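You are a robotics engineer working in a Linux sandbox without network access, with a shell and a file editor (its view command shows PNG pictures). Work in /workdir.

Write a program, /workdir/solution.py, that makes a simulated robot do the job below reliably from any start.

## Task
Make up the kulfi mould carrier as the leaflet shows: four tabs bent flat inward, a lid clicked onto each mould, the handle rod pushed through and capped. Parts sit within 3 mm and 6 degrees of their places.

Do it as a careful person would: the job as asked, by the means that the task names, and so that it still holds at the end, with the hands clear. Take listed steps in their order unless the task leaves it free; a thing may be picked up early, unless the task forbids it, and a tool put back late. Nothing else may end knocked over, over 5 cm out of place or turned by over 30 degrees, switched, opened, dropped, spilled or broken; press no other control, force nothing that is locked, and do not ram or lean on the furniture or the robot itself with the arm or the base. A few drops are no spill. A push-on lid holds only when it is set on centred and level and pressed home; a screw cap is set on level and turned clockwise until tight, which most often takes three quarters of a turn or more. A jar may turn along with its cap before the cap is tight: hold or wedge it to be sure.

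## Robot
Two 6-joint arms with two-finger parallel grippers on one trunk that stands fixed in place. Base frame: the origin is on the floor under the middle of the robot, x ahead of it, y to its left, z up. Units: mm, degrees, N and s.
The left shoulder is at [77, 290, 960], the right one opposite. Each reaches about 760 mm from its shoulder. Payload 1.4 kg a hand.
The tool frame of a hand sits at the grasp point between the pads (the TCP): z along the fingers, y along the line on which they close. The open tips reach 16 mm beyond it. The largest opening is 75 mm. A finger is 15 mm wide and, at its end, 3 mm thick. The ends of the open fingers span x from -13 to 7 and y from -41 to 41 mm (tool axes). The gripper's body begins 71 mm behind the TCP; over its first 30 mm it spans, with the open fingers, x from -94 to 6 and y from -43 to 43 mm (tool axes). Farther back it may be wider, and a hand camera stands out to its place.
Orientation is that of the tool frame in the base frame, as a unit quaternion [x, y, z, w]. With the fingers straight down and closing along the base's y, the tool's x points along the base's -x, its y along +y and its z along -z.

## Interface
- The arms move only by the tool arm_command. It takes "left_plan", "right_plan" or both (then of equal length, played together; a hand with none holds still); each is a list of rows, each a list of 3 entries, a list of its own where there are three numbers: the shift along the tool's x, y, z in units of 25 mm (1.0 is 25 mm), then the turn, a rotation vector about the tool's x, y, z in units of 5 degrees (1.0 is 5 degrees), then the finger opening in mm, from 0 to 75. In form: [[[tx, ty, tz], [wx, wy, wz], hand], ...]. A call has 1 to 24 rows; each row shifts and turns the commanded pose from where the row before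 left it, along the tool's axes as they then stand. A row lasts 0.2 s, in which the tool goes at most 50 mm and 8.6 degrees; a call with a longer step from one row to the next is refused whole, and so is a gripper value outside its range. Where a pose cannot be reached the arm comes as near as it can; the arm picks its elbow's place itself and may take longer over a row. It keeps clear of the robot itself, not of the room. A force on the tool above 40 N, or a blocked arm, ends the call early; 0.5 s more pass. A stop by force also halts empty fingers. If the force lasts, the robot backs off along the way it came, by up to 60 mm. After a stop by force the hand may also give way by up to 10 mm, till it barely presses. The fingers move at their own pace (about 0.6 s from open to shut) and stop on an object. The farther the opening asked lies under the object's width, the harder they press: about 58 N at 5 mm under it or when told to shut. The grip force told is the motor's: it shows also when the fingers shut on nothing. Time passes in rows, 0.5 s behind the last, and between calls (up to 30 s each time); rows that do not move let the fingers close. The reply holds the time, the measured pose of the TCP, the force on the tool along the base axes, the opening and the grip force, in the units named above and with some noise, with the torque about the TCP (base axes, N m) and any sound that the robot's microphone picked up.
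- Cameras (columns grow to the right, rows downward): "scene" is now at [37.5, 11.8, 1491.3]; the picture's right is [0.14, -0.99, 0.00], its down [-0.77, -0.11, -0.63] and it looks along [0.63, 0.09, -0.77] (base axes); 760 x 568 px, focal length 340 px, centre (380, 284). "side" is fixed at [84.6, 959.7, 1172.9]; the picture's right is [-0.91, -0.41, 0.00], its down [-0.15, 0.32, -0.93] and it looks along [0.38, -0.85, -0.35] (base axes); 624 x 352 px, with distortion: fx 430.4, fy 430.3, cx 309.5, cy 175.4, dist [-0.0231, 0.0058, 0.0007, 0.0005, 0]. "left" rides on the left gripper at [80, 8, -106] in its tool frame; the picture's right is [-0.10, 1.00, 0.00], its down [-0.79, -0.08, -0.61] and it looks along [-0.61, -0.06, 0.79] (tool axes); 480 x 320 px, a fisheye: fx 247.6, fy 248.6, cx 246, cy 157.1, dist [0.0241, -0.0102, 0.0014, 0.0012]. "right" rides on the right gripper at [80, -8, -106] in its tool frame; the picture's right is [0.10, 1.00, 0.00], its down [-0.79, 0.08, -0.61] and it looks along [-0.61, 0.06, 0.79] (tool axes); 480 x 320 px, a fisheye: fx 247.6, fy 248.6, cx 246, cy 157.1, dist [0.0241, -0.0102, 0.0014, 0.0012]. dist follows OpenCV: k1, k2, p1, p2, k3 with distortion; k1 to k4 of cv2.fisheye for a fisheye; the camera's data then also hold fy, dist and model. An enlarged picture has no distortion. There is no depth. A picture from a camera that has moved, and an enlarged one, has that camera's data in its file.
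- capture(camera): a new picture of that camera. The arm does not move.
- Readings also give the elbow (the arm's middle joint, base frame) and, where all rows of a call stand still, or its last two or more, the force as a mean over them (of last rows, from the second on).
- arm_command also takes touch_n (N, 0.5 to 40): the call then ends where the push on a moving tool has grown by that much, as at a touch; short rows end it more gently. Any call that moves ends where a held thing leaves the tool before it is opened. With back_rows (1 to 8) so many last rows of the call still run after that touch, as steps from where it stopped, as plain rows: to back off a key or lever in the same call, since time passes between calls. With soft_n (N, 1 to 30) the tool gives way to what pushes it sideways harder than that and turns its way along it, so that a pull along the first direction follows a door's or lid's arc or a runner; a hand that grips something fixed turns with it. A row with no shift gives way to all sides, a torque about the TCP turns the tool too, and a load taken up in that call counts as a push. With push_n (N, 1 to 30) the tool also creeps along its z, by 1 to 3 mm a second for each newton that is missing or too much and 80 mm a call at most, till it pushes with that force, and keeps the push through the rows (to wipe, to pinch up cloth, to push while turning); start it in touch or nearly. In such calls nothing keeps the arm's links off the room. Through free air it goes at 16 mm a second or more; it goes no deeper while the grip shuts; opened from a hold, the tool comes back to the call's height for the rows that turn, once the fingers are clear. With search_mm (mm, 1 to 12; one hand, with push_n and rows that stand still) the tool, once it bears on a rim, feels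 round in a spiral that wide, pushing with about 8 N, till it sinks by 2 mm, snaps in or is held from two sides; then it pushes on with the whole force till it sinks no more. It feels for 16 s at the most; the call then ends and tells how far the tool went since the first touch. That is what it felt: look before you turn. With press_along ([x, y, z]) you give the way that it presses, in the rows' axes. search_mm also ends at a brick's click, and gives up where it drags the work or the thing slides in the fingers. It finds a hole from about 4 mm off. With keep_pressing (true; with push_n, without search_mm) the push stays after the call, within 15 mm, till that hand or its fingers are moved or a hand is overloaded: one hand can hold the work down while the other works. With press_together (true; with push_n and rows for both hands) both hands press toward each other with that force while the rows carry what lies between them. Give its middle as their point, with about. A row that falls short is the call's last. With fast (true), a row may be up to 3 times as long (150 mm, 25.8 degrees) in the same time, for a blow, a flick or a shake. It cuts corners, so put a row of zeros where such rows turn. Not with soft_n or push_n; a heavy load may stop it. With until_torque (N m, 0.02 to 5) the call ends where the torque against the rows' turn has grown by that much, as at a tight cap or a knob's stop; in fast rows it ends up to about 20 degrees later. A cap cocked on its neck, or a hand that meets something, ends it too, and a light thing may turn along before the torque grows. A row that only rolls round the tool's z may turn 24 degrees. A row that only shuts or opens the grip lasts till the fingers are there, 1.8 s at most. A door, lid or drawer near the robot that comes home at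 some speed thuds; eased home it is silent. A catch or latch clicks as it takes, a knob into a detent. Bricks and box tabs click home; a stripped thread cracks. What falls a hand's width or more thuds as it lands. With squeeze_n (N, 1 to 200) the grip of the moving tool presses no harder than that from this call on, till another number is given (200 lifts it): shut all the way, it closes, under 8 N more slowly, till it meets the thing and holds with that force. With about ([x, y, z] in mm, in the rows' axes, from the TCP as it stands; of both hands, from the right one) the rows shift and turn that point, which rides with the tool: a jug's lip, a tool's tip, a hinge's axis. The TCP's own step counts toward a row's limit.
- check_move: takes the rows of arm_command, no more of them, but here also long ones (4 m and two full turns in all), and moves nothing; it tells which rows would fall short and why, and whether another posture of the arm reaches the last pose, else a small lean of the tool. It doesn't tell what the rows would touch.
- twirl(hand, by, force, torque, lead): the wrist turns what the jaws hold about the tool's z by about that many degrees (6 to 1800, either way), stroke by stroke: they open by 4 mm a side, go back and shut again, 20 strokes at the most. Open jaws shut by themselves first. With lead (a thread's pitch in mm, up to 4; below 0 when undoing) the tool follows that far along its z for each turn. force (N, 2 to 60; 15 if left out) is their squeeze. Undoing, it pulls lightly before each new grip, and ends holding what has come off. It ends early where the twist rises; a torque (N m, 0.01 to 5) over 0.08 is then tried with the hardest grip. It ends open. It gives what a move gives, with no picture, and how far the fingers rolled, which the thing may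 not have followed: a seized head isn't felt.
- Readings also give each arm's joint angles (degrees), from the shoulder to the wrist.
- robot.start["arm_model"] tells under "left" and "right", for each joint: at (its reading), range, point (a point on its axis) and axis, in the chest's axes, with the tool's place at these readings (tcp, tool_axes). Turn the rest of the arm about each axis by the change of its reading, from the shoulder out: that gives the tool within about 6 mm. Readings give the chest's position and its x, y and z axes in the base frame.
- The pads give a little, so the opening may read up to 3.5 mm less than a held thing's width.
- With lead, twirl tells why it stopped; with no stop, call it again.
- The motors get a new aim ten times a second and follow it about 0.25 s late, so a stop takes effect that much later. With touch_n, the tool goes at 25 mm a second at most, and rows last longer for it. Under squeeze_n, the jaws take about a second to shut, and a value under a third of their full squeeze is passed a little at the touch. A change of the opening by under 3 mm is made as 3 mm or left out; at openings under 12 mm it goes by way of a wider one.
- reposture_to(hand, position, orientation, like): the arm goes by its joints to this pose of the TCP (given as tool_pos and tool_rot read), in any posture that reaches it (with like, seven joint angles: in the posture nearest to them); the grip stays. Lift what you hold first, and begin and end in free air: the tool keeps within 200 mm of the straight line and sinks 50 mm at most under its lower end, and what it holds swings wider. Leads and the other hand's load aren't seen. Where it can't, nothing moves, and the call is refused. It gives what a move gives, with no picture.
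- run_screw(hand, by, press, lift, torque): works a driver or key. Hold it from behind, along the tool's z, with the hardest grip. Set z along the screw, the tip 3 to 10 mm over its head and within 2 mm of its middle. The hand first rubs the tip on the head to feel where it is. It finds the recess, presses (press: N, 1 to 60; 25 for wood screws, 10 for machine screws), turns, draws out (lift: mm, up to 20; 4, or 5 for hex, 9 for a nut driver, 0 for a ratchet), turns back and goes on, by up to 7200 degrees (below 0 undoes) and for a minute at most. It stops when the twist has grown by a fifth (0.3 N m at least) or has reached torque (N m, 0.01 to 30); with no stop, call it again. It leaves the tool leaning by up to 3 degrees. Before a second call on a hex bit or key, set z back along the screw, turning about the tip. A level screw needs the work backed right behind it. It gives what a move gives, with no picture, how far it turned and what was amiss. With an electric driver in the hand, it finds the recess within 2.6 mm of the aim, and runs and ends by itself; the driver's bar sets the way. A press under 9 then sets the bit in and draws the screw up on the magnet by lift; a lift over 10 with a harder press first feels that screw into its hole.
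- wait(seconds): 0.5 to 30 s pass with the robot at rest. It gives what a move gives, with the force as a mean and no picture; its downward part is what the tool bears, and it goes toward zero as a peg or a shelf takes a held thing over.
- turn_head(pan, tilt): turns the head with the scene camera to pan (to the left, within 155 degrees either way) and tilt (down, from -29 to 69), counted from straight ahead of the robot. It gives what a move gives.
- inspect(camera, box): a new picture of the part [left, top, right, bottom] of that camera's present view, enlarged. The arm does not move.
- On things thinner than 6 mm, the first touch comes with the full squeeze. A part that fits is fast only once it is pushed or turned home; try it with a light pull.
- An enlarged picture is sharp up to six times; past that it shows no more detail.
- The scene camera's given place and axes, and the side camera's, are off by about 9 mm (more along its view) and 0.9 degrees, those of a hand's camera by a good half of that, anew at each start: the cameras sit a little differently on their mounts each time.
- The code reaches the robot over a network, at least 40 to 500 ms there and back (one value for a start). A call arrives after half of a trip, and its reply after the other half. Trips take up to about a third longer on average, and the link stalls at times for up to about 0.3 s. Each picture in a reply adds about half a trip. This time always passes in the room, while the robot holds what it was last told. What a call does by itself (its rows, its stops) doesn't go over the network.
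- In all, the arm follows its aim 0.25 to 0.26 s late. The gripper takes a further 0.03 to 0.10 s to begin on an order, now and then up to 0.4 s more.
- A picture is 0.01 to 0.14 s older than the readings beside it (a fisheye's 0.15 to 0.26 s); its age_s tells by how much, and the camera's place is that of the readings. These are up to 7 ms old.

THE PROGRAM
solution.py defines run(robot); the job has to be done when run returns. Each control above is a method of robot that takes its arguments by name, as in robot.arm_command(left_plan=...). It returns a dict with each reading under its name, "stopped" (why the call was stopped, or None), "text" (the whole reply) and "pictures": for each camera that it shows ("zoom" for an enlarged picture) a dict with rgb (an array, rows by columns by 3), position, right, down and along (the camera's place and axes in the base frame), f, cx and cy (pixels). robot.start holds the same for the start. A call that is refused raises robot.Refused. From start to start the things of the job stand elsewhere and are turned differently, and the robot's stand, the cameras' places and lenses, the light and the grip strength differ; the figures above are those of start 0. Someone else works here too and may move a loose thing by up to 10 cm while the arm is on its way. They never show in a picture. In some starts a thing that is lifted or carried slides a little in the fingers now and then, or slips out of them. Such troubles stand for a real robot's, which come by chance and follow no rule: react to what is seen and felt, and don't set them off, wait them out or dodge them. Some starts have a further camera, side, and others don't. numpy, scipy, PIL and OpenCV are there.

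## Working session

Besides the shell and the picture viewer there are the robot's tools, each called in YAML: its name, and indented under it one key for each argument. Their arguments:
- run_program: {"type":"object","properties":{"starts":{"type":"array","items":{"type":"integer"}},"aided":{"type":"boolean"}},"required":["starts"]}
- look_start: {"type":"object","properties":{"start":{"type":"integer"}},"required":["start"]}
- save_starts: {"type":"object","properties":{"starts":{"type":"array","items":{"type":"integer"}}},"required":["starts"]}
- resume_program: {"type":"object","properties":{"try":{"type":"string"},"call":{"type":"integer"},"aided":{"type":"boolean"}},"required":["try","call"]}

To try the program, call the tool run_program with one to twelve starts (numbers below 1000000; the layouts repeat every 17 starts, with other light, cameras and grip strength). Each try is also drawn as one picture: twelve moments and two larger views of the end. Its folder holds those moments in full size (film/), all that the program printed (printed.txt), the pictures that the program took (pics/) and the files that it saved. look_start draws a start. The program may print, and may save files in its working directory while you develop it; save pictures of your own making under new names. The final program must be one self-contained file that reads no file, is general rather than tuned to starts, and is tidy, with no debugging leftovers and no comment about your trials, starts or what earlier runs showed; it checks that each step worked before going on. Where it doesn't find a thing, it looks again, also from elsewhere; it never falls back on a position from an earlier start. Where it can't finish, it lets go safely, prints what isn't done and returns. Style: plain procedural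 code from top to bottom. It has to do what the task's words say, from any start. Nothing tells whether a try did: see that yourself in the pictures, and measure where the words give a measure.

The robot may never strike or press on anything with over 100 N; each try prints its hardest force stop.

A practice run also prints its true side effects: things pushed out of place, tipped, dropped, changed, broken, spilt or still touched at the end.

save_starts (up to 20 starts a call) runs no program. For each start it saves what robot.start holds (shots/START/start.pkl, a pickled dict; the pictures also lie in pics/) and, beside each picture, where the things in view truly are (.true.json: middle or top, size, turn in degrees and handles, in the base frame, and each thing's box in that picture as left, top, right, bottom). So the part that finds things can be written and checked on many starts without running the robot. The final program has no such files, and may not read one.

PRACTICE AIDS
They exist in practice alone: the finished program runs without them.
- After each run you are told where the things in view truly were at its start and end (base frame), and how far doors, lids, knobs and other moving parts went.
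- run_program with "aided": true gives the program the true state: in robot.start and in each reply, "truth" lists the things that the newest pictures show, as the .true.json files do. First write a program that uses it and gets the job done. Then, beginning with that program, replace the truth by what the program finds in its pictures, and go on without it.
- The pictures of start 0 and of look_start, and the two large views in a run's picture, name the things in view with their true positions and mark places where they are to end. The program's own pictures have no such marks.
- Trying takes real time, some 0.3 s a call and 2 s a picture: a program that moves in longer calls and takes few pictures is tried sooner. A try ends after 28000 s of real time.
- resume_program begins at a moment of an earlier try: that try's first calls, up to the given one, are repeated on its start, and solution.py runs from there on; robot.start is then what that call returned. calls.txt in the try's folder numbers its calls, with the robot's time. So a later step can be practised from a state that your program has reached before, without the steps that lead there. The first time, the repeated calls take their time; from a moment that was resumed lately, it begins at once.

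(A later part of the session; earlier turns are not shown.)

```bash
cd /workdir/dev; cat base.py shape.py
```

```text
import numpy as np
import cv2
from scipy.sparse.csgraph import dijkstra
from scipy.spatial import ConvexHull
from scipy.spatial.transform import Rotation

SIDES = {"left": 1.0, "right": -1.0}
UP = np.array([0.0, 0.0, 1.0])


def unit(v):
    v = np.asarray(v, float)
    return v / np.maximum(np.linalg.norm(v, axis=-1, keepdims=True), 1e-12)


def turn(v):
    return cv2.Rodrigues(np.radians(np.array(v, float)))[0]


def turn_vector(R):
    return np.degrees(Rotation.from_matrix(R).as_rotvec())


def frame(R=None, p=(0, 0, 0)):
    T = np.eye(4)
    if R is not None:
        T[:3, :3] = R
    T[:3, 3] = p
    return T


def inv(T):
    return frame(T[:3, :3].T, -T[:3, :3].T @ T[:3, 3])


def apply(T, P):
    return np.asarray(P, float) @ T[:3, :3].T + T[:3, 3]


def moved(T, x):
    """T shifted by x[:3] and turned about its own origin by x[3:], both along the outer axes."""
    return frame(turn(x[3:6]) @ T[:3, :3], T[:3, 3] + x[:3])


def difference(A, B):
    return np.r_[A[:3, 3] - B[:3, 3], turn_vector(A[:3, :3] @ B[:3, :3].T)]


def shifted(T, d):
    return frame(T[:3, :3], T[:3, 3] + np.asarray(d, float))


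def blend(A, B, t):
    return frame(A[:3, :3] @ turn(t * turn_vector(A[:3, :3].T @ B[:3, :3])), A[:3, 3] + t * (B[:3, 3] - A[:3, 3]))


def swung(T, point, v):
    """T turned about point by the rotation vector v."""
    return frame(turn(v), np.array(point) - turn(v) @ point) @ T


def gap(A, B):
    return np.linalg.norm(A[:3, 3] - B[:3, 3]), np.linalg.norm(turn_vector(A[:3, :3].T @ B[:3, :3]))


def hand_axes(azimuth, tilt, roll=0.0):
    return turn([0, 0, azimuth]) @ turn([0, 180 - tilt, 0]) @ turn([0, 0, roll])


LOW = np.array([-148.0, -88, 2, -88, 2, -118])
HIGH = np.array([173.0, 118, 175, 88, 178, 118])


def link_frames(side, q):
    s = SIDES[side]
    steps = [((60, 300 * s, 960), (0, 0, -s * q[0])), ((20, 0, 0), (0, q[1], 0)), ((0, 0, 264), (0, q[2], 0)),
             ((-60, 0, 245), (0, q[3], 0)), ((0, 0, 74), (-s * (q[4] - 90), 0, 0)), ((0, 0, 0), (0, 0, -s * q[5])),
             ((44, 0, 166.3), (0, 0, 0))]
    T, out = np.eye(4), []
    for p, v in steps:
        T = T @ frame(turn(v), p)
        out.append(T)
    return out


def joints_for(side, T):
    s = SIDES[side]
    w = apply(T, [-44, 0, -166.3]) - [60, 300 * s, 960]
    a = np.arctan2(w[1], w[0])
    R = turn([0, 0, -np.degrees(a)]) @ T[:3, :3]
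    pitch = np.arctan2(R[0, 2], R[2, 2]) % (2 * np.pi)
    lean = -np.arcsin(np.clip(R[1, 2], -1, 1))
    rest = turn([-np.degrees(lean), 0, 0]) @ turn([0, -np.degrees(pitch), 0]) @ R
    r, h = np.hypot(w[0], w[1]) - 20 - 74 * np.sin(pitch), w[2] - 74 * np.cos(pitch)
    fore, kink = np.hypot(60, 245), np.arctan2(60, 245)
    c = (r * r + h * h - 264 ** 2 - fore ** 2) / (2 * 264 * fore)
    if abs(c) > 1:
        return None
    bend = np.arccos(c)
    shoulder = np.arctan2(r, h) - np.arctan2(fore * np.sin(bend), 264 + fore * c)
    q = np.degrees([-s * a, shoulder, bend + kink, pitch - shoulder - bend - kink, np.pi / 2 - s * lean,
                    -s * np.arctan2(rest[1, 0], rest[0, 0])])
    return (q + 180) % 360 - 180


def read_pose(r, side):
    return frame(Rotation.from_quat(r[side + "_tool_rot"]).as_matrix(), r[side + "_tool_pos"])


def read_joints(r, side):
    return np.delete(np.array(r[side + "_joint angles"], float), 2)


def camera_pose(pic):
    U, _, V = np.linalg.svd(np.array([pic["right"], pic["down"], pic["along"]], float).T)
    return frame(U @ V, pic["position"])


def to_pixels(pic, C):
    C = np.asarray(C, float)
    if pic.get("model") == "fisheye":
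        rho = np.maximum(np.hypot(C[..., 0], C[..., 1]), 1e-9)
        th = np.arctan2(rho, C[..., 2])
        k = pic["dist"]
        t2 = th * th
        m = th * (1 + t2 * (k[0] + t2 * (k[1] + t2 * (k[2] + t2 * k[3])))) / rho
    else:
        m = 1 / np.maximum(C[..., 2], 1e-3)
    return np.stack([pic["cx"] + pic["f"] * m * C[..., 0], pic["cy"] + pic.get("fy", pic["f"]) * m * C[..., 1]], -1)


def to_rays(pic, uv):
    uv = np.asarray(uv, float)
    x, y = (uv[..., 0] - pic["cx"]) / pic["f"], (uv[..., 1] - pic["cy"]) / pic.get("fy", pic["f"])
    if pic.get("model") != "fisheye":
        return unit(np.stack([x, y, np.ones_like(x)], -1))
    d = np.maximum(np.hypot(x, y), 1e-9)
    th, k = d.copy(), pic["dist"]
    for _ in range(6):
        t2 = th * th
        th = d / (1 + t2 * (k[0] + t2 * (k[1] + t2 * (k[2] + t2 * k[3]))))
    return np.stack([np.sin(th) * x / d, np.sin(th) * y / d, np.cos(th)], -1)


# ---------------------------------------------------------------- the parts: outlines to look for, solids to avoid

TABLE = 760.0
HOLES = [(x, y) for x in (-58.0, 0.0, 58.0) for y in (-33.0, 33.0)]
TABS = [(x, y) for x in (-100.0, 100.0) for y in (-42.0, 42.0)]
EAR, EYE, WALL, DECK, TAB_TOP = 110.7, 83.7, 50.0, 51.3, 72.0
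MOULD_HEIGHT, LID_HEIGHT, CAP_HEIGHT, SHAFT = 87.0, 12.0, 16.0, 238.0
PLAIN, GOLD, RED, DARK = np.array([[0, 0, 0], [0.4, 0.4, -0.8], [0.8, -0.6, -0.2], [-0.33, -0.33, -0.33]])
PROFILES = {"lid": [(22.8, 0), (22.1, 10.5), (20.5, 12)], "cap": [(9.8, 0), (9.8, 14.3), (8.2, 16)],
            "mould": [(13, 0), (20, 75), (20, 87)], "head": [(8.2, -16), (9.8, -14.3), (9.8, 0)],
            "shaft": [(4, 0), (4, 236.4), (2.5, 238)], "bottle": [(46, 3), (43, 100), (10, 198)]}


def line(a, b, count, tone=PLAIN):
    a, b = np.array(a, float), np.array(b, float)
    t = (np.arange(count) + 0.8) / (count + 0.6)
    return np.hstack([a + np.outer(t, b - a), np.tile(np.r_[unit(b - a), tone], (count, 1))])


def ring(centre, radius, count, tone=PLAIN, u=(1, 0, 0), v=(0, 1, 0)):
    a = np.arange(count) * 2 * np.pi / count
    out, along = np.outer(np.cos(a), u) + np.outer(np.sin(a), v), np.outer(-np.sin(a), u) + np.outer(np.cos(a), v)
    return np.hstack([np.array(centre) + radius * out, along, np.tile(tone, (count, 1))])


def silhouette(profile, eye, count, tone):
    """Outline of a convex turned part as seen from eye."""
    P = np.array(profile, float)
    normals = np.vstack([[0, -1], unit(np.diff(P, axis=0)[:, ::-1] * [1, -1]), [0, 1]])
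    parts = []
    for (r, z), below, above in zip(P, normals, normals[1:]):
        M = ring((0, 0, z), r, count, tone)
        view = np.c_[M[:, :2] @ eye[:2] / r - r, np.full(count, eye[2] - z)]
        parts.append(M[(view @ below) * (view @ above) < 0])
    for a, b, n in zip(P, P[1:], normals[1:]):
        c = (a[0] - n[1] * (eye[2] - a[1]) / n[0]) / max(np.hypot(eye[0], eye[1]), 1e-6)
        if abs(c) < 1 and b[1] - a[1] > 5:
            for angle in np.arctan2(eye[1], eye[0]) + np.arccos(c) * np.array([-1, 1]):
                w = np.array([np.cos(angle), np.sin(angle)])
                parts.append(line([*a[0] * w, a[1]], [*b[0] * w, b[1]], int(2 + (b[1] - a[1]) / 7), tone))
    return np.vstack(parts)


def plate_outline():
    M = [ring((x, y, 0), 18.5, 20) for x, y in HOLES]
    for x, y in TABS:
        for e in (-1, 1):
            M += [line((x + 1.9 * e, y - 7, 0), (x + 1.9 * e, y + 7, 0), 3), line((x - 1, y + 8.3 * e, 0), (x + 1, y + 8.3 * e, 0), 1)]
    for s in (-1, 1):
        x = s * EAR
        M += [line((-111, 62.5 * s, 0), (111, 62.5 * s, 0), 26), line((x, -9, 95), (x, 9, 95), 4),
              ring((x, 0, EYE), 5.2, 12, PLAIN, (0, 1, 0), (0, 0, 1))]
        for t in (-1, 1):
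            M += [line((111 * s, 15 * t, 0), (111 * s, 62.5 * t, 0), 7), line((x, 12.5 * t, 0), (x, 12.5 * t, 92), 12)]
    return np.vstack(M)


def pan_outline():
    M = []
    for s in (-1, 1):
        x = 100 * s
        M += [line((-100, 60 * s, 15), (100, 60 * s, 15), 26), line((-100, 60.5 * s, 0.3), (100, 60.5 * s, 0.3), 12),
              line((x, -60, 0.3), (x, 60, 0.3), 8), line((x, -34, WALL), (x, 34, WALL), 10)]
        for t in (-1, 1):
            M += [line((x, 50 * t, WALL), (x, 60 * t, WALL), 2), line((x, 60 * t, 15), (x, 60 * t, WALL), 5)]
    return np.vstack(M)


def tab_outline():
    M = [line((0, -3, 22), (0, 3, 22), 2)]
    for e in (-1, 1):
        M += [line((0, 7 * e, 3), (0, 7 * e, 18), 4), line((0, 7 * e, 18), (0, 3 * e, 22), 1)]
    return np.vstack(M)


def block_outline():
    M = [ring((x, y, 28), 15.8, 16, DARK) for x in (-62, 0, 62) for y in (-32, 32)]
    for s in (-1, 1):
        M += [line((-95, 62.5 * s, 28), (95, 62.5 * s, 28), 20), line((95 * s, -62.5, 28), (95 * s, 62.5, 28), 14)]
    return np.vstack(M)


def polyline(corners, count, tone=PLAIN):
    return np.vstack([line(a, b, count, tone) for a, b in zip(corners, corners[1:])])


def carried(T, M):
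    return np.hstack([apply(T, M[:, :3]), M[:, 3:6] @ T[:3, :3].T, M[:, 6:]])


OUTLINES = {"plate": plate_outline(), "block": block_outline(), "tab": tab_outline(),
            "stand": np.vstack([polyline([(x + a, b, 16) for a, b in ((-7, -55), (7, -55), (7, 55), (-7, 55), (-7, -55))], 7) for x in (-29, 29)]),
            "leaflet": polyline([(0, -210, 1), (0, 210, 1), (150, 210, 260), (150, -210, 260), (0, -210, 1)], 16),
            "beam": polyline([(90, -100, 80), (0, -100, 80), (0, -100, 0), (0, 100, 0), (150, 100, 0), (300, 100, 0)], 12, DARK)}
OUTLINES["pan"] = np.vstack([pan_outline()] + [carried(frame(None, (x, y, WALL)), tab_outline()) for x, y in TABS])


MOUTH = ring((0, 0, MOULD_HEIGHT), 18.0, 40, DARK)


def lying(thing):
    return abs(thing["pose"][2, 2]) < 0.7


def outline(thing, eye):
    """Edge samples (point, tangent, colour inside) of a part in its own frame, as seen from eye."""
    kind, eye = thing["kind"], apply(inv(thing["pose"]), eye)
    if "outline" in thing:
        return thing["outline"]
    if kind == "rod":
        return np.vstack([silhouette(PROFILES["head"], eye, 32, RED), silhouette(PROFILES["shaft"], eye, 12, PLAIN)])
    if kind == "mould" and not lying(thing):
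        return MOUTH
    if kind in PROFILES:
        return silhouette(PROFILES[kind], eye, 48 if kind == "lid" else 32, {"lid": GOLD, "cap": RED}.get(kind, PLAIN))
    return OUTLINES.get(kind, np.zeros((0, 9)))


def convex(corners):
    corners = np.array(corners, float)
    centre = (corners.min(0) + corners.max(0)) / 2
    return {"faces": np.unique(ConvexHull(corners).equations.round(5), axis=0), "centre": centre,
            "radius": np.linalg.norm(corners - centre, axis=1).max(), "corners": corners}


def box(xs, ys, zs):
    return convex([(x, y, z) for x in xs for y in ys for z in zs])


def drum(profile):
    return convex(np.vstack([ring((0, 0, z), r, 12)[:, :3] for r, z in profile]))


SOLIDS = {"lid": [drum([(23, 0), (23, 12)])], "cap": [drum([(10, 0), (10, 16)])], "mould": [drum(PROFILES["mould"])],
          "rod": [drum([(10, -16), (10, 0)]), drum([(4, 0), (4, SHAFT)])],
          "plate": [box((-111, 111), (-62.5, 62.5), (-1, 0))] + [box((x - 0.5, x + 0.5), (-12.5, 12.5), (0, 95)) for x in (-EAR, EAR)],
          "pan": [box((x - 0.5, x + 0.5), (-60, 60), (0, WALL)) for x in (-100, 100)]
          + [box((-100, 100), (y - 0.5, y + 0.5), (0, 15)) for y in (-60, 60)]
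          + [box((x - 0.5, x + 0.5), (y - 7, y + 7), (WALL, TAB_TOP)) for x, y in TABS],
          "tab": [box((-0.5, 0.5), (-7, 7), (0, 22))],
          "cover": [box((-105, 105), (-60, 60), (0, 16))],
          "stand": [box((x - 7, x + 7), (-55, 55), (0, 16)) for x in (-29, 29)] + [box((-29, 29), (-15, 15), (0, 9))],
          "cradle": [box((x - 13, x + 13), (-24, 24), (0, 27)) for x in (46, 176)] + [box((46, 176), (-14, 14), (0, 9))],
          "bottle": [drum([(48, 0), (60, 230), (60, 300)])],
          "block": [box((-95, 95), (-62.5, 62.5), (0, 28))],
          "leaflet": [convex([(x, y, z) for x, z in ((0, 0), (150, 260), (170, 0)) for y in (-210, 210)])],
          "beam": [box((0, 700), (-100, 100), (0, 84)),
                   convex([(x, y, z) for x in (62, 510) for y, z in ((-100, 84), (102, 84), (102, 100), (70, 380), (35, 380))])]}


FINGER_Z = (16, 8, -2, -14, -30, -48, -71)
FINGER_BACK = (-5.3, -10.9, -20.3, -31.3, -45.1, -64, -90)
FINGER_THICK = (2.85, 4.1, 6.1, 7.7, 15, 22.5, 25)
HAND_BODY = [box((-94, 6), (-45, 45), (-100, -71)), box((-75, -13), (-31, 31), (-200, -100)),
             box((-98, 75), (-14, 14), (-128, -110)), box((72, 102), (-23, 23), (-134, -100))]


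def finger_solids(width):
    pieces = []
    for s in (-1, 1):
        cuts = [[(6, s * width / 2, z), (6, s * (width / 2 + t), z), (x, s * width / 2, z), (x, s * (width / 2 + 0.4 * t + 1), z)]
                for z, x, t in zip(FINGER_Z, FINGER_BACK, FINGER_THICK)]
        pieces += [convex(sum(cuts[:4], [])), convex(sum(cuts[3:], []))]
    return pieces


def finger_outline(s, width):
    back = [(x, s * (width / 2 + y), z) for x, y, z in zip(FINGER_BACK, (0.2, 0, 0.2, 1, 1.9), FINGER_Z)]
    outer = [(6, s * (width / 2 + t), z) for t, z in zip(FINGER_THICK[:6], FINGER_Z)]
    return np.vstack([polyline(back, 6, DARK), polyline(outer, 6, DARK), line(back[0], (6, back[0][1], 16), 4, DARK)])
```

```bash
cd /workdir/dev; cat arm.py
```

```text
# ---------------------------------------------------------------- where a hand truly is

# An arm's errors: base (6), joint zeros (6), camera mount (6), play of the joints (6).
ERROR_SPREAD = np.r_[12, 12, 2, 0.12, 0.12, 1, 0.6, 0.8, 1.5, 2, 1, 3, 3, 3, 5, 0.3, 0.3, 0.3, 0.04, 0.03, 0.03, 0.05, 0.15, 0.15]
PLAY = 0.13
UNMODELLED = np.diag([0.6, 0.6, 0.6, 0.12, 0.12, 0.12]) ** 2


def new_arm(side, start):
    pose = read_pose(start, side)
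    errors = np.zeros(24)
    errors[18] = PLAY
    return {"side": side, "aim": pose, "read": pose, "grip": 75.0, "width": start[side + "_width"], "load": None,
            "mount": inv(pose) @ camera_pose(start["pictures"][side]), "errors": errors, "spread": np.diag(ERROR_SPREAD ** 2),
            "fix": np.eye(4), "q": joints_for(side, pose), "lag": np.zeros(6), "hang": np.zeros(6),
            "force": np.zeros(3), "hover": None, "calibrated": False, "lens": start["pictures"][side]}


def base_of(arm, errors):
    pivot = frame(None, (400, 0, 850))
    return moved(pivot, errors[:6]) @ inv(pivot)


def modelled_hand(arm, errors):
    return base_of(arm, errors) @ link_frames(arm["side"], arm["q"] + errors[6:12] - errors[18:] * arm["lag"])[-1]


def modelled_camera(arm, errors):
    return modelled_hand(arm, errors) @ moved(arm["mount"], errors[12:18])


def hand_pose(arm):
    return arm["fix"] @ modelled_hand(arm, arm["errors"])


def hand_camera(arm):
    return arm["fix"] @ modelled_camera(arm, arm["errors"])


def hand_body(arm, pose=None):
    return {"kind": "hand", "pose": hand_pose(arm) if pose is None else pose, "blur": 2.5,
            "solids": finger_solids(arm["width"]) + HAND_BODY[:2]}


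def carried_thing(arm):
    arm["load"]["pose"] = hand_pose(arm) @ arm["hold"]
    return arm["load"]


def note_joints(arm, q):
    if q is not None:
        arm["lag"], arm["q"] = np.clip(arm["lag"] + (q - arm["q"]) / PLAY, -1, 1), q


def camera_slopes(arm, errors):
    camera = modelled_camera(arm, errors)
    return camera, np.array([difference(modelled_camera(arm, errors + 0.05 * e), camera) / 0.05 for e in np.eye(24)]).T


def learn(arm, camera, information):
    """Updates the arm's errors with a camera pose that was measured against the parts."""
    noise = np.linalg.inv(information + 1e-4 * np.eye(6)) + UNMODELLED
    errors, P = arm["errors"], arm["spread"]
    for _ in range(2):
        expected, H = camera_slopes(arm, errors)
        gain = P @ H.T @ np.linalg.inv(H @ P @ H.T + noise)
        errors = arm["errors"] + gain @ (difference(camera, expected) + H @ (errors - arm["errors"]))
    arm["errors"], arm["spread"] = errors, P - gain @ H @ P


def fit_mount(arm, views):
    """Finds how the camera sits on the hand from the outline of the open fingers."""
    fingers = [{"kind": "finger", "pose": np.eye(4), "outline": finger_outline(s, arm["width"]),
                "middle": (-8, s * (arm["width"] / 2 + 6), -20)} for s in (-1, 1)]
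    shifts = np.array([(x, y, 0.0) for x in range(-14, 15) for y in range(-10, 11)])
    support = sum(scan(v, arm["mount"], f, shifts, 1.5) for f in fingers for v in views)
    spread = np.diag(ERROR_SPREAD[12:18] ** 2)
    mount, information = adjust(views, shifted(arm["mount"], -shifts[support.argmax()]), 2 * spread,
                                [(f, [1e-3] * 6) for f in fingers], [], [3, 3, 2, 2, 1.5, 1, 1])
    if min(f["match"] for f in fingers) < 0.35:
        return False
    noise = np.linalg.inv(information + 1e-4 * np.eye(6)) + np.diag([0.4, 0.3, 0.6, 0.3, 0.3, 0.3]) ** 2
    gain = spread @ np.linalg.inv(spread + noise)
    arm["errors"][12:18], arm["spread"][12:18, 12:18] = gain @ difference(mount, arm["mount"]), spread - gain @ spread
    return True


def in_sight(view, camera, things):
    out = []
    for t in things:
        C = apply(inv(camera) @ t["pose"], outline(t, camera[:3, 3])[:, :3])
        if (in_picture(view, to_pixels(view, C)) & (C[:, 2] > 15) & (np.linalg.norm(C, axis=1) < 520)).sum() > 8:
            out.append(t)
    return out


def rough_camera(view, camera, marks, blockers, far):
    """The turn and shift of a hand camera, within far, that lay the known parts best over its picture."""
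    steps = np.linspace(-far, far, 33)
    shifts = np.array([(x, y, 0.0) for x in steps for y in steps])
    best = (-np.inf, camera)
    for roll in np.linspace(-far / 6, far / 6, 9 if far > 20 else 3):
        tried = moved(camera, np.r_[0, 0, 0, 0, 0, roll])
        support = sum(scan(view, tried, t, shifts, far / 8, blockers) * min(len(visible_outline(t, tried[:3, 3], blockers)), 120) for t in marks)
        if support.max() > best[0]:
            best = (support.max(), shifted(tried, -shifts[support.argmax()]))
    return best[1]


def match_of(things):
    return sum(t["match"] * t["seen"] for t in things) / max(sum(t["seen"] for t in things), 1)


def fit_camera(arm, views, things, focus, far, reaches):
    """One try to fit a hand's camera, on copies of the things. Returns the camera, its information, the marks and the focus."""
    expected, H = camera_slopes(arm, arm["errors"])
    spread = H @ arm["spread"] @ H.T + UNMODELLED * (3 if far else 1)
    others = [dict(t) for t in in_sight(views[0], expected, things) if all(t is not f for f, _ in focus)]
    marks = [t for t in others if t["kind"] not in ("leaflet", "beam", "bottle") and "seat" not in t]
    focus = [(dict(t), s) for t, s in focus]
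    blockers = others + [t for t, _ in focus] + ([carried_thing(arm)] if arm["load"] else []) + [hand_body(arm)]
    start = rough_camera(views[0], expected, marks + [t for t, _ in focus], blockers[-1:], far) if far and (marks or focus) else expected
    blockers[-1]["pose"] = start @ inv(expected) @ blockers[-1]["pose"]
    loose = [(t, np.array([0.5, 0.5, 0.4, 0.15, 0.15, 0.15]) * (3 if lying(t) else t.get("doubt", 1))) for t in marks]
    return (*adjust(views, start, spread, loose + focus, blockers, reaches), marks, [t for t, _ in focus])


def place_hand(arm, views, things, focus=()):
    """Fits the hand's camera to the known parts, and the things of focus, (thing, spreads), to the pictures."""
    arm["read"], arm["fix"] = camera_pose(views[0]) @ inv(arm["mount"]), np.eye(4)
    note_joints(arm, joints_for(arm["side"], arm["read"]))
    H = camera_slopes(arm, arm["errors"])[1]
    spread = H @ arm["spread"] @ H.T
    fine = [4, 3, 2, 1.5, 1]
    tries = [(0, fine), (0, [8, 6, 5] + fine), (12, [5] + fine)]
    if np.sqrt(np.trace(spread[:3, :3])) + 4 * np.sqrt(np.trace(spread[3:, 3:])) > 5:
        tries = [(48, [10, 10, 7, 5] + fine)] + tries
    best = (-1, None)
    for far, reaches in tries:
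        fit = fit_camera(arm, views, things, focus, far, reaches)
        score = (match_of(fit[2] + fit[3]) + match_of(fit[3] or fit[2])) / 2
        if score > best[0] + 0.04:
            best = (score, fit)
        if best[0] > 0.8:
            break
    camera, information, marks, found = best[1]
    for (thing, _), copy in zip(focus, found):
        thing.update(copy)
    seen = sum(t["seen"] for t in marks)
    if match_of(marks) > 0.55 and seen > 60:
        learn(arm, camera, information)
    arm["fix"] = camera @ inv(modelled_camera(arm, arm["errors"]))
    return match_of(marks), seen


HOLD_SPREADS = {"lid": [2, 0.3, 1.5, 0.6, 2.5, 1], "mould": [2, 0.3, 2, 0.4, 3, 1], "cap": [2, 0.3, 1.5, 0.6, 4, 1],
                "plate": [1, 2, 3, 2, 2, 1], "pan": [1, 2, 3, 2, 2, 1], "rod": [2, 0.3, 3, 0.4, 3, 1]}


def fit_hold(arm, views, hold, reaches):
    kind, mount = arm["load"]["kind"], moved(arm["mount"], arm["errors"][12:18])
    thing = {"kind": kind, "pose": hold}
    if kind == "mould":
        body = silhouette(PROFILES[kind], apply(inv(hold), mount[:3, 3]), 32, PLAIN)
        thing["outline"] = np.vstack([MOUTH, body[body[:, 2] < 74]])
    adjust(views, mount, STILL, [(thing, HOLD_SPREADS[kind])], [thing, dict(hand_body(arm, np.eye(4)), blur=1.2)], reaches)
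    return thing


def fit_load(arm, views):
    """Measures how the carried thing sits in the fingers, where it may have slid or turned. Returns how well it matches."""
    best = fit_hold(arm, views, arm["hold"], [5, 4, 3, 2, 1.5, 1, 1])
    if best["match"] < 0.8:
        down = unit(-hand_pose(arm)[2, :3] * [1, 0, 1])
        holds = [swung(shifted(arm["hold"], slide * down), (0, 0, 6), (0, angle, 0)) for slide in (0, 4, 8, 12, 16) for angle in (0, -9, 9)]
        other = max((fit_hold(arm, views, hold, [3, 3, 2, 1.5, 1]) for hold in holds), key=lambda t: t["match"])
        best = fit_hold(arm, views, other["pose"], [2, 1.5, 1, 1]) if other["match"] > best["match"] + 0.08 else best
    if best["match"] > 0.45:
        arm["hold"] = best["pose"]
    return best["match"]
```

```bash
cd /workdir/dev; cat see.py survey.py
```

```text
# ---------------------------------------------------------------- fitting outlines to pictures

MIDDLES = {"lid": (0, 0, 6), "cap": (0, 0, 8), "rod": (0, 0, -8), "mould": (0, 0, MOULD_HEIGHT), "beam": (60, 0, 40),
           "bottle": (0, 0, 90)}


def make_view(pic):
    view = dict(pic)
    view["soft"] = cv2.GaussianBlur(np.asarray(pic["rgb"], np.float32)[..., :3] + 25, (0, 0), 0.7)
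    return view


def in_picture(view, uv, border=3):
    h, w = view["soft"].shape[:2]
    return (uv[..., 0] > border) & (uv[..., 0] < w - 1 - border) & (uv[..., 1] > border) & (uv[..., 1] < h - 1 - border)


def sample(image, uv):
    uv = np.asarray(uv, np.float32)
    return cv2.remap(image, uv[..., 0], uv[..., 1], cv2.INTER_LINEAR, borderMode=cv2.BORDER_REPLICATE)


def hidden(P, eye, blocker, grow):
    """Which points lie behind the solids of blocker, grown by grow."""
    back = inv(blocker["pose"])
    P, eye = apply(back, P), apply(back, eye)
    length = np.linalg.norm(eye - P, axis=1)
    out = np.zeros(len(P), bool)
    for piece in blocker.get("solids") or SOLIDS[blocker["kind"]]:
        F = piece["faces"]
        a, b = P @ F[:, :3].T + F[:, 3] - grow, F[:, :3] @ eye + F[:, 3] - grow
        t = a / np.where(abs(a - b) < 1e-9, 1e-9, a - b)
        enter, leave = np.where(a > 0, t, 0).max(1), np.where(b > 0, t, 1).min(1)
        out |= (b > 0).any() & ~((a > 0) & (b > 0)).any(1) & (enter < leave) & (leave * length > 4)
    return out


def visible_outline(thing, eye, blockers):
    M = carried(thing["pose"], outline(thing, eye))
    keep = np.ones(len(M), bool)
    for b in blockers:
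        if b is not thing or b["kind"] in ("plate", "pan"):
            keep &= ~hidden(M[:, :3], eye, b, b.get("blur", 1.0) if b is not thing else -0.3)
    return M[keep]


def project(view, camera, M, middle):
    """Pixels of edge samples, their outward normals and the pixels' motion along these for a shift of the samples."""
    C = apply(inv(camera), M[:, :3])
    uv = to_pixels(view, C)
    slope = np.stack([to_pixels(view, C + 0.1 * axis) - uv for axis in camera[:3, :3]], -1) / 0.1
    along = unit(np.einsum("nij,nj->ni", slope, M[:, 3:6]))
    n = np.c_[along[:, 1], -along[:, 0]]
    if middle is not None:
        n *= np.where(((uv - to_pixels(view, apply(inv(camera), middle))) * n).sum(1) < 0, -1, 1)[:, None]
    elif len(n):
        n *= -1
    return uv, n, np.einsum("ni,nij->nj", n, slope), in_picture(view, uv) & (C[:, 2] > 15)


def middle_of(thing):
    middle = thing.get("middle", MIDDLES.get(thing["kind"]))
    return None if middle is None else apply(thing["pose"], middle)


def find_edges(view, uv, n, tone, reach):
    """Offset along n to the likeliest edge within reach pixels, and its strength between 0 and 1."""
    s = np.arange(-np.ceil(reach.max()) - 3, np.ceil(reach.max()) + 3.1, 0.5)
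    across = np.c_[n[:, 1], -n[:, 0]]
    strip = sum(sample(view["soft"], (uv + k * across)[:, None] + s[:, None] * n[:, None]) for k in (-1.2, 0, 1.2)) / 3
    plain, g, s = strip[:, :-2] - strip[:, 2:], np.log(strip[:, :-2] / strip[:, 2:]), s[1:-1]
    grey = g.mean(2)
    g = np.where(tone.any(1)[:, None], np.maximum((g * tone[:, None]).sum(2), 0),
                 np.sqrt(grey ** 2 + 6 * ((g - grey[..., None]) ** 2).sum(2)))
    x = s / reach[:, None]
    score = ((g >= np.roll(g, 1, 1)) & (g > np.roll(g, -1, 1)) & (abs(x) <= 1)) * g / (g + 0.1) * np.exp(-x * x)
    i, k = np.arange(len(g)), np.clip(score.argmax(1), 3, len(s) - 4)
    strength = g[i, k] * (score.max(1) > 0) * (g[i, k] > 0.015)
    slope = (plain * plain[i, k][:, None]).sum(2)
    k = k - 2 + slope[i[:, None], k[:, None] + np.arange(-2, 3)].argmax(1)
    a, b, c = slope[i, k - 1], slope[i, k], slope[i, k + 1]
    return s[k] + np.clip(0.25 * (a - c) / np.minimum(a - 2 * b + c, -1e-6), -0.3, 0.3), strength / (strength + 0.04)


def adjust(views, camera, camera_spread, loose, blockers, reaches):
    """Fits the camera and the things of loose, a list of (thing, spreads along its own axes), to edges in the views.

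    Moves the things, notes how well each matches, and returns the camera with the information gained on it."""
    size = 6 + 6 * len(loose)
    prior = np.diag(np.r_[np.zeros(6), np.ravel([1 / np.square(s) for _, s in loose])])
    prior[:6, :6] = np.linalg.inv(camera_spread)
    first, starts, x = camera, [t["pose"] for t, _ in loose], np.zeros(size)
    for reach in reaches:
        blocks = []
        for k, (thing, _) in enumerate(loose):
            M = visible_outline(thing, camera[:3, 3], blockers)
            good, seen, R = 0, 0, starts[k][:3, :3]
            for view in views:
                uv, n, g, ok = project(view, camera, M, middle_of(thing))
                if ok.sum() < 4:
                    continue
                P, g = M[ok, :3], g[ok]
                scale = view["f"] / np.linalg.norm(P - camera[:3, 3], axis=1)
                span = np.clip(reach * scale, 1.8, 25)
                off, weight = find_edges(view, uv[ok], n[ok], M[ok, 6:], span)
                J = np.hstack([-g, -np.radians(np.cross(P - camera[:3, 3], g)), g @ R,
                               np.radians(np.cross(P - thing["pose"][:3, 3], g)) @ R])
                blocks.append((np.r_[0:6, 6 + 6 * k:12 + 6 * k], J, off, weight, span / 3.5))
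                good, seen = good + ((weight > 0.35) & (abs(off) < np.maximum(0.9, 0.7 * scale))).sum(), seen + ok.sum()
            thing["match"], thing["seen"] = good / max(seen, 1), seen
        step, H = np.zeros(size), prior
        for sweep in range(4):
            H, b = prior.copy(), -prior @ x
            for columns, J, off, weight, soft in blocks:
                w = weight / (1 + ((J @ step[columns] - off) / soft / (1 if sweep else 2.5)) ** 2) / np.maximum(soft, 0.8) ** 2
                H[np.ix_(columns, columns)] += J.T @ (w[:, None] * J)
                b[columns] += J.T @ (w * off)
            step = np.linalg.solve(H, b)
        x += step
        camera = moved(first, x[:6])
        for k, (thing, _) in enumerate(loose):
            thing["pose"] = starts[k] @ moved(np.eye(4), x[6 + 6 * k:12 + 6 * k])
    return camera, np.linalg.inv(np.linalg.inv(H)[:6, :6]) - prior[:6, :6]


def edge_field(view, tone, blur):
    """Edge directions as two planes: plain gradients for a colour, doubled angles for edges of any kind."""
    key = (tuple(tone), round(blur, 1))
    if key not in view:
        image = cv2.GaussianBlur(np.log(view["soft"]), (0, 0), 0.8)
        gx, gy = cv2.Sobel(image, -1, 1, 0) / 8, cv2.Sobel(image, -1, 0, 1) / 8
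        if tone.any():
            field = -np.dstack([gx @ tone, gy @ tone])
            field /= np.linalg.norm(field, axis=2, keepdims=True) + 0.06
        else:
            gx, gy = [3 * g - 2 * g.mean(2, keepdims=True) for g in (gx, gy)]
            field = np.dstack([(gx * gx - gy * gy).mean(2), 2 * (gx * gy).mean(2)])
            field /= np.linalg.norm(field, axis=2, keepdims=True) + 0.001
        view[key] = cv2.GaussianBlur(field.astype(np.float32), (0, 0), blur)
    return view[key]


def scan(view, camera, thing, shifts, step, blockers=()):
    """Edge support for the thing at each of the shifts of its pose."""
    probe = dict(thing, pose=shifted(thing["pose"], shifts.mean(0)))
    M = visible_outline(probe, camera[:3, 3], [probe, *blockers])
    if len(M) < 4:
        return np.zeros(len(shifts))
    M = M[::max(1, len(M) // 70)]
    n = project(view, camera, M, middle_of(probe))[1]
    R = camera[:3, :3]
    C = ((shifts - shifts.mean(0)) @ R)[:, None].astype(np.float32) + apply(inv(camera), M[:, :3]).astype(np.float32)
    uv = to_pixels(view, C)
    blur = max(0.8, 0.55 * step * view["f"] / np.linalg.norm(probe["pose"][:3, 3] - camera[:3, 3]))
    total = 0
    for tone in np.unique(M[:, 6:], axis=0):
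        some = (M[:, 6:] == tone).all(1)
        a, b = n[some].T
        want = np.c_[a, b] if tone.any() else np.c_[a * a - b * b, 2 * a * b]
        support = (sample(edge_field(view, tone, blur), uv[:, some]) * want.astype(np.float32)).sum(2)
        total = total + (support * in_picture(view, uv[:, some])).sum(1)
    return total / len(M)


def slide(view, camera, thing, spans, blockers):
    """Shifts a thing, by up to each of two spans either way, to where the picture bears it out best."""
    a, b = [np.outer(np.linspace(-1, 1, 2 * int(np.linalg.norm(s)) + 1), s) for s in spans]
    shifts = (a[:, None] + b).reshape(-1, 3)
    thing["pose"] = shifted(thing["pose"], shifts[scan(view, camera, thing, shifts, 1.5, blockers).argmax()])


def candidates(views, camera, kind, poses, area, step, count, apart):
    """The best supported poses of a kind: each of poses shifted over area, ((x0, x1), (y0, y1))."""
    grid = np.array([(x, y, 0) for x in np.arange(*area[0], step) for y in np.arange(*area[1], step)], float)
    found = []
    for view in views:
        inside = grid[in_picture(view, to_pixels(view, apply(inv(camera), grid + poses[0][:3, 3])), 0)]
        for shifts in np.array_split(inside, len(inside) // 8000 + 1) if len(inside) else []:
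            for pose in poses:
                score = scan(view, camera, {"kind": kind, "pose": pose}, shifts, step)
                for _ in range(count if len(poses) < 4 else 1):
                    k = score.argmax()
                    found.append((score[k], shifted(pose, shifts[k])))
                    score[np.linalg.norm(shifts - shifts[k], axis=1) < apart] = -1
    best = []
    for score, pose in sorted(found, key=lambda f: -f[0]):
        if len(best) < count and all(gap(pose, b["pose"])[0] > apart or gap(pose, b["pose"])[1] > 5 for b in best):
            best.append({"kind": kind, "pose": pose, "support": score})
    return best


# ---------------------------------------------------------------- finding the parts from the head

WORK_AREA = ((290, 790), (-520, 760))
STILL = np.eye(6) * 1e-8
STANDING = [10, 10, 0.05, 0.01, 0.01, 4]
SPREADS = {"plate": [10, 10, 3, 0.5, 3, 4], "rod": [0.1, 10, 10, 4, 0.2, 1]}
FILL = {"lid": (GOLD, 9, 20, 70, 0.3), "cap": (RED, 12, 7, 40, 0.3), "mould": (DARK, MOULD_HEIGHT, 13, 25, 0.45)}


def upright(x, y, z=TABLE, yaw=0.0):
    return frame(turn([0, 0, yaw]), (x, y, z))


def has_its_colour(views, camera, thing, blockers):
    """Whether the inside of a lid, cap or mould's mouth is gold, red or dark, where it shows."""
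    tone, z, radius, share, least = FILL[thing["kind"]]
    P = apply(thing["pose"], np.vstack([ring((0, 0, z), radius * k, 12)[:, :3] for k in (0.5, 1)]))
    for b in blockers:
        if b is not thing:
            P = P[~hidden(P, camera[:3, 3], b, 1.0)]
    values = []
    for view in views:
        uv = to_pixels(view, apply(inv(camera), P))
        uv = uv[in_picture(view, uv)]
        if len(uv):
            usual = np.percentile(view["soft"][::8, ::8].reshape(-1, 3), 60, axis=0)
            values += list(np.log(sample(view["soft"], uv[None])[0] / usual) @ tone)
    return len(values) > 3 and np.percentile(values, share) > least


def best_fit(views, camera, guesses, spread, blockers):
    for thing in guesses:
        adjust(views, camera, STILL, [(thing, spread)], blockers + [thing], [8, 6, 4, 3, 2, 1.5])
    return max(guesses, key=lambda t: t["match"] * min(t["seen"], 60), default={"match": 0})


def find_large(views, camera, kind, area, blockers, loose_height=False):
    yaws = range(-20, 21, 4) if kind in ("leaflet", "beam") else range(0, 180, 5)
    lies = ((0, 17), (6, 13), (-6, 13)) if kind == "plate" else ((0, 0),)
    poses = [frame(turn([0, 0, yaw]) @ turn([0, tilt, 0]), (0, 0, TABLE + z)) for yaw in yaws for tilt, z in lies]
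    guesses = candidates(views, camera, kind, poses, area, 8 if kind in ("leaflet", "beam") else 5, 4, 15)
    spread = np.maximum(SPREADS.get(kind, STANDING), [0, 0, 12, 1, 1, 0] if loose_height else 0)
    thing = best_fit(views, camera, guesses, spread, blockers)
    return thing if thing["match"] > 0.5 else None


def find_round(views, camera, kind, area, blockers, count):
    found = []
    for thing in candidates(views, camera, kind, [upright(0, 0)], area, 2.5, 30 if kind == "mould" else 2 * count + 2, 16):
        if has_its_colour(views, camera, thing, blockers):
            adjust(views, camera, STILL, [(thing, SPREADS.get(kind, STANDING))], blockers, [4, 3, 2, 1.5, 1.5])
            if thing["match"] > (0.8 if kind == "mould" else 0.4) and thing["seen"] > 9 and has_its_colour(views, camera, thing, blockers):
                found.append(thing)
    kept = []
    for thing in sorted(found, key=lambda t: -t["match"]):
        if all(np.linalg.norm((thing["pose"] - k["pose"])[:2, 3]) > 20 for k in kept):
            kept.append(thing)
    return kept[:count]


def find_rod(views, camera, area, blockers):
    guesses = []
    for spot in candidates(views, camera, "cap", [upright(0, 0, TABLE + 12)], area, 2.5, 5, 20):
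        x, y = spot["pose"][:2, 3]
        lying = [frame(turn([0, 0, yaw]) @ turn([0, 90, 0]), (0, 0, TABLE + 20)) for yaw in np.arange(0, 360, 2.0)]
        guesses += candidates(views, camera, "rod", lying, ((x - 16, x + 17), (y - 16, y + 17)), 3, 1, 10)
    rod = best_fit(views, camera, sorted(guesses, key=lambda t: -t["support"])[:3], SPREADS["rod"], blockers)
    return rod if rod["match"] > 0.45 else None


def level_camera(views, camera, things):
    """The head camera's true height and lean, from the sizes of parts that stand level on the table."""
    for thing in things:
        if thing["kind"] != "plate":
            p, R = thing["pose"][:3, 3], thing["pose"][:3, :3]
            p = p + (p - camera[:3, 3]) * (TABLE - p[2]) / (p[2] - camera[2, 3])
            thing["pose"] = upright(*p, np.degrees(np.arctan2(R[1, 0], R[0, 0])))
    loose = [(t, np.array(SPREADS.get(t["kind"], STANDING)) * [4, 4, 2, 1, 1, 1]) for t in things]
    return adjust(views, camera, np.diag([0.01, 0.01, 15, 1, 1, 0.001]) ** 2, loose, things, [6, 5, 4, 3, 2, 2, 1.5, 1.5])[0]
```

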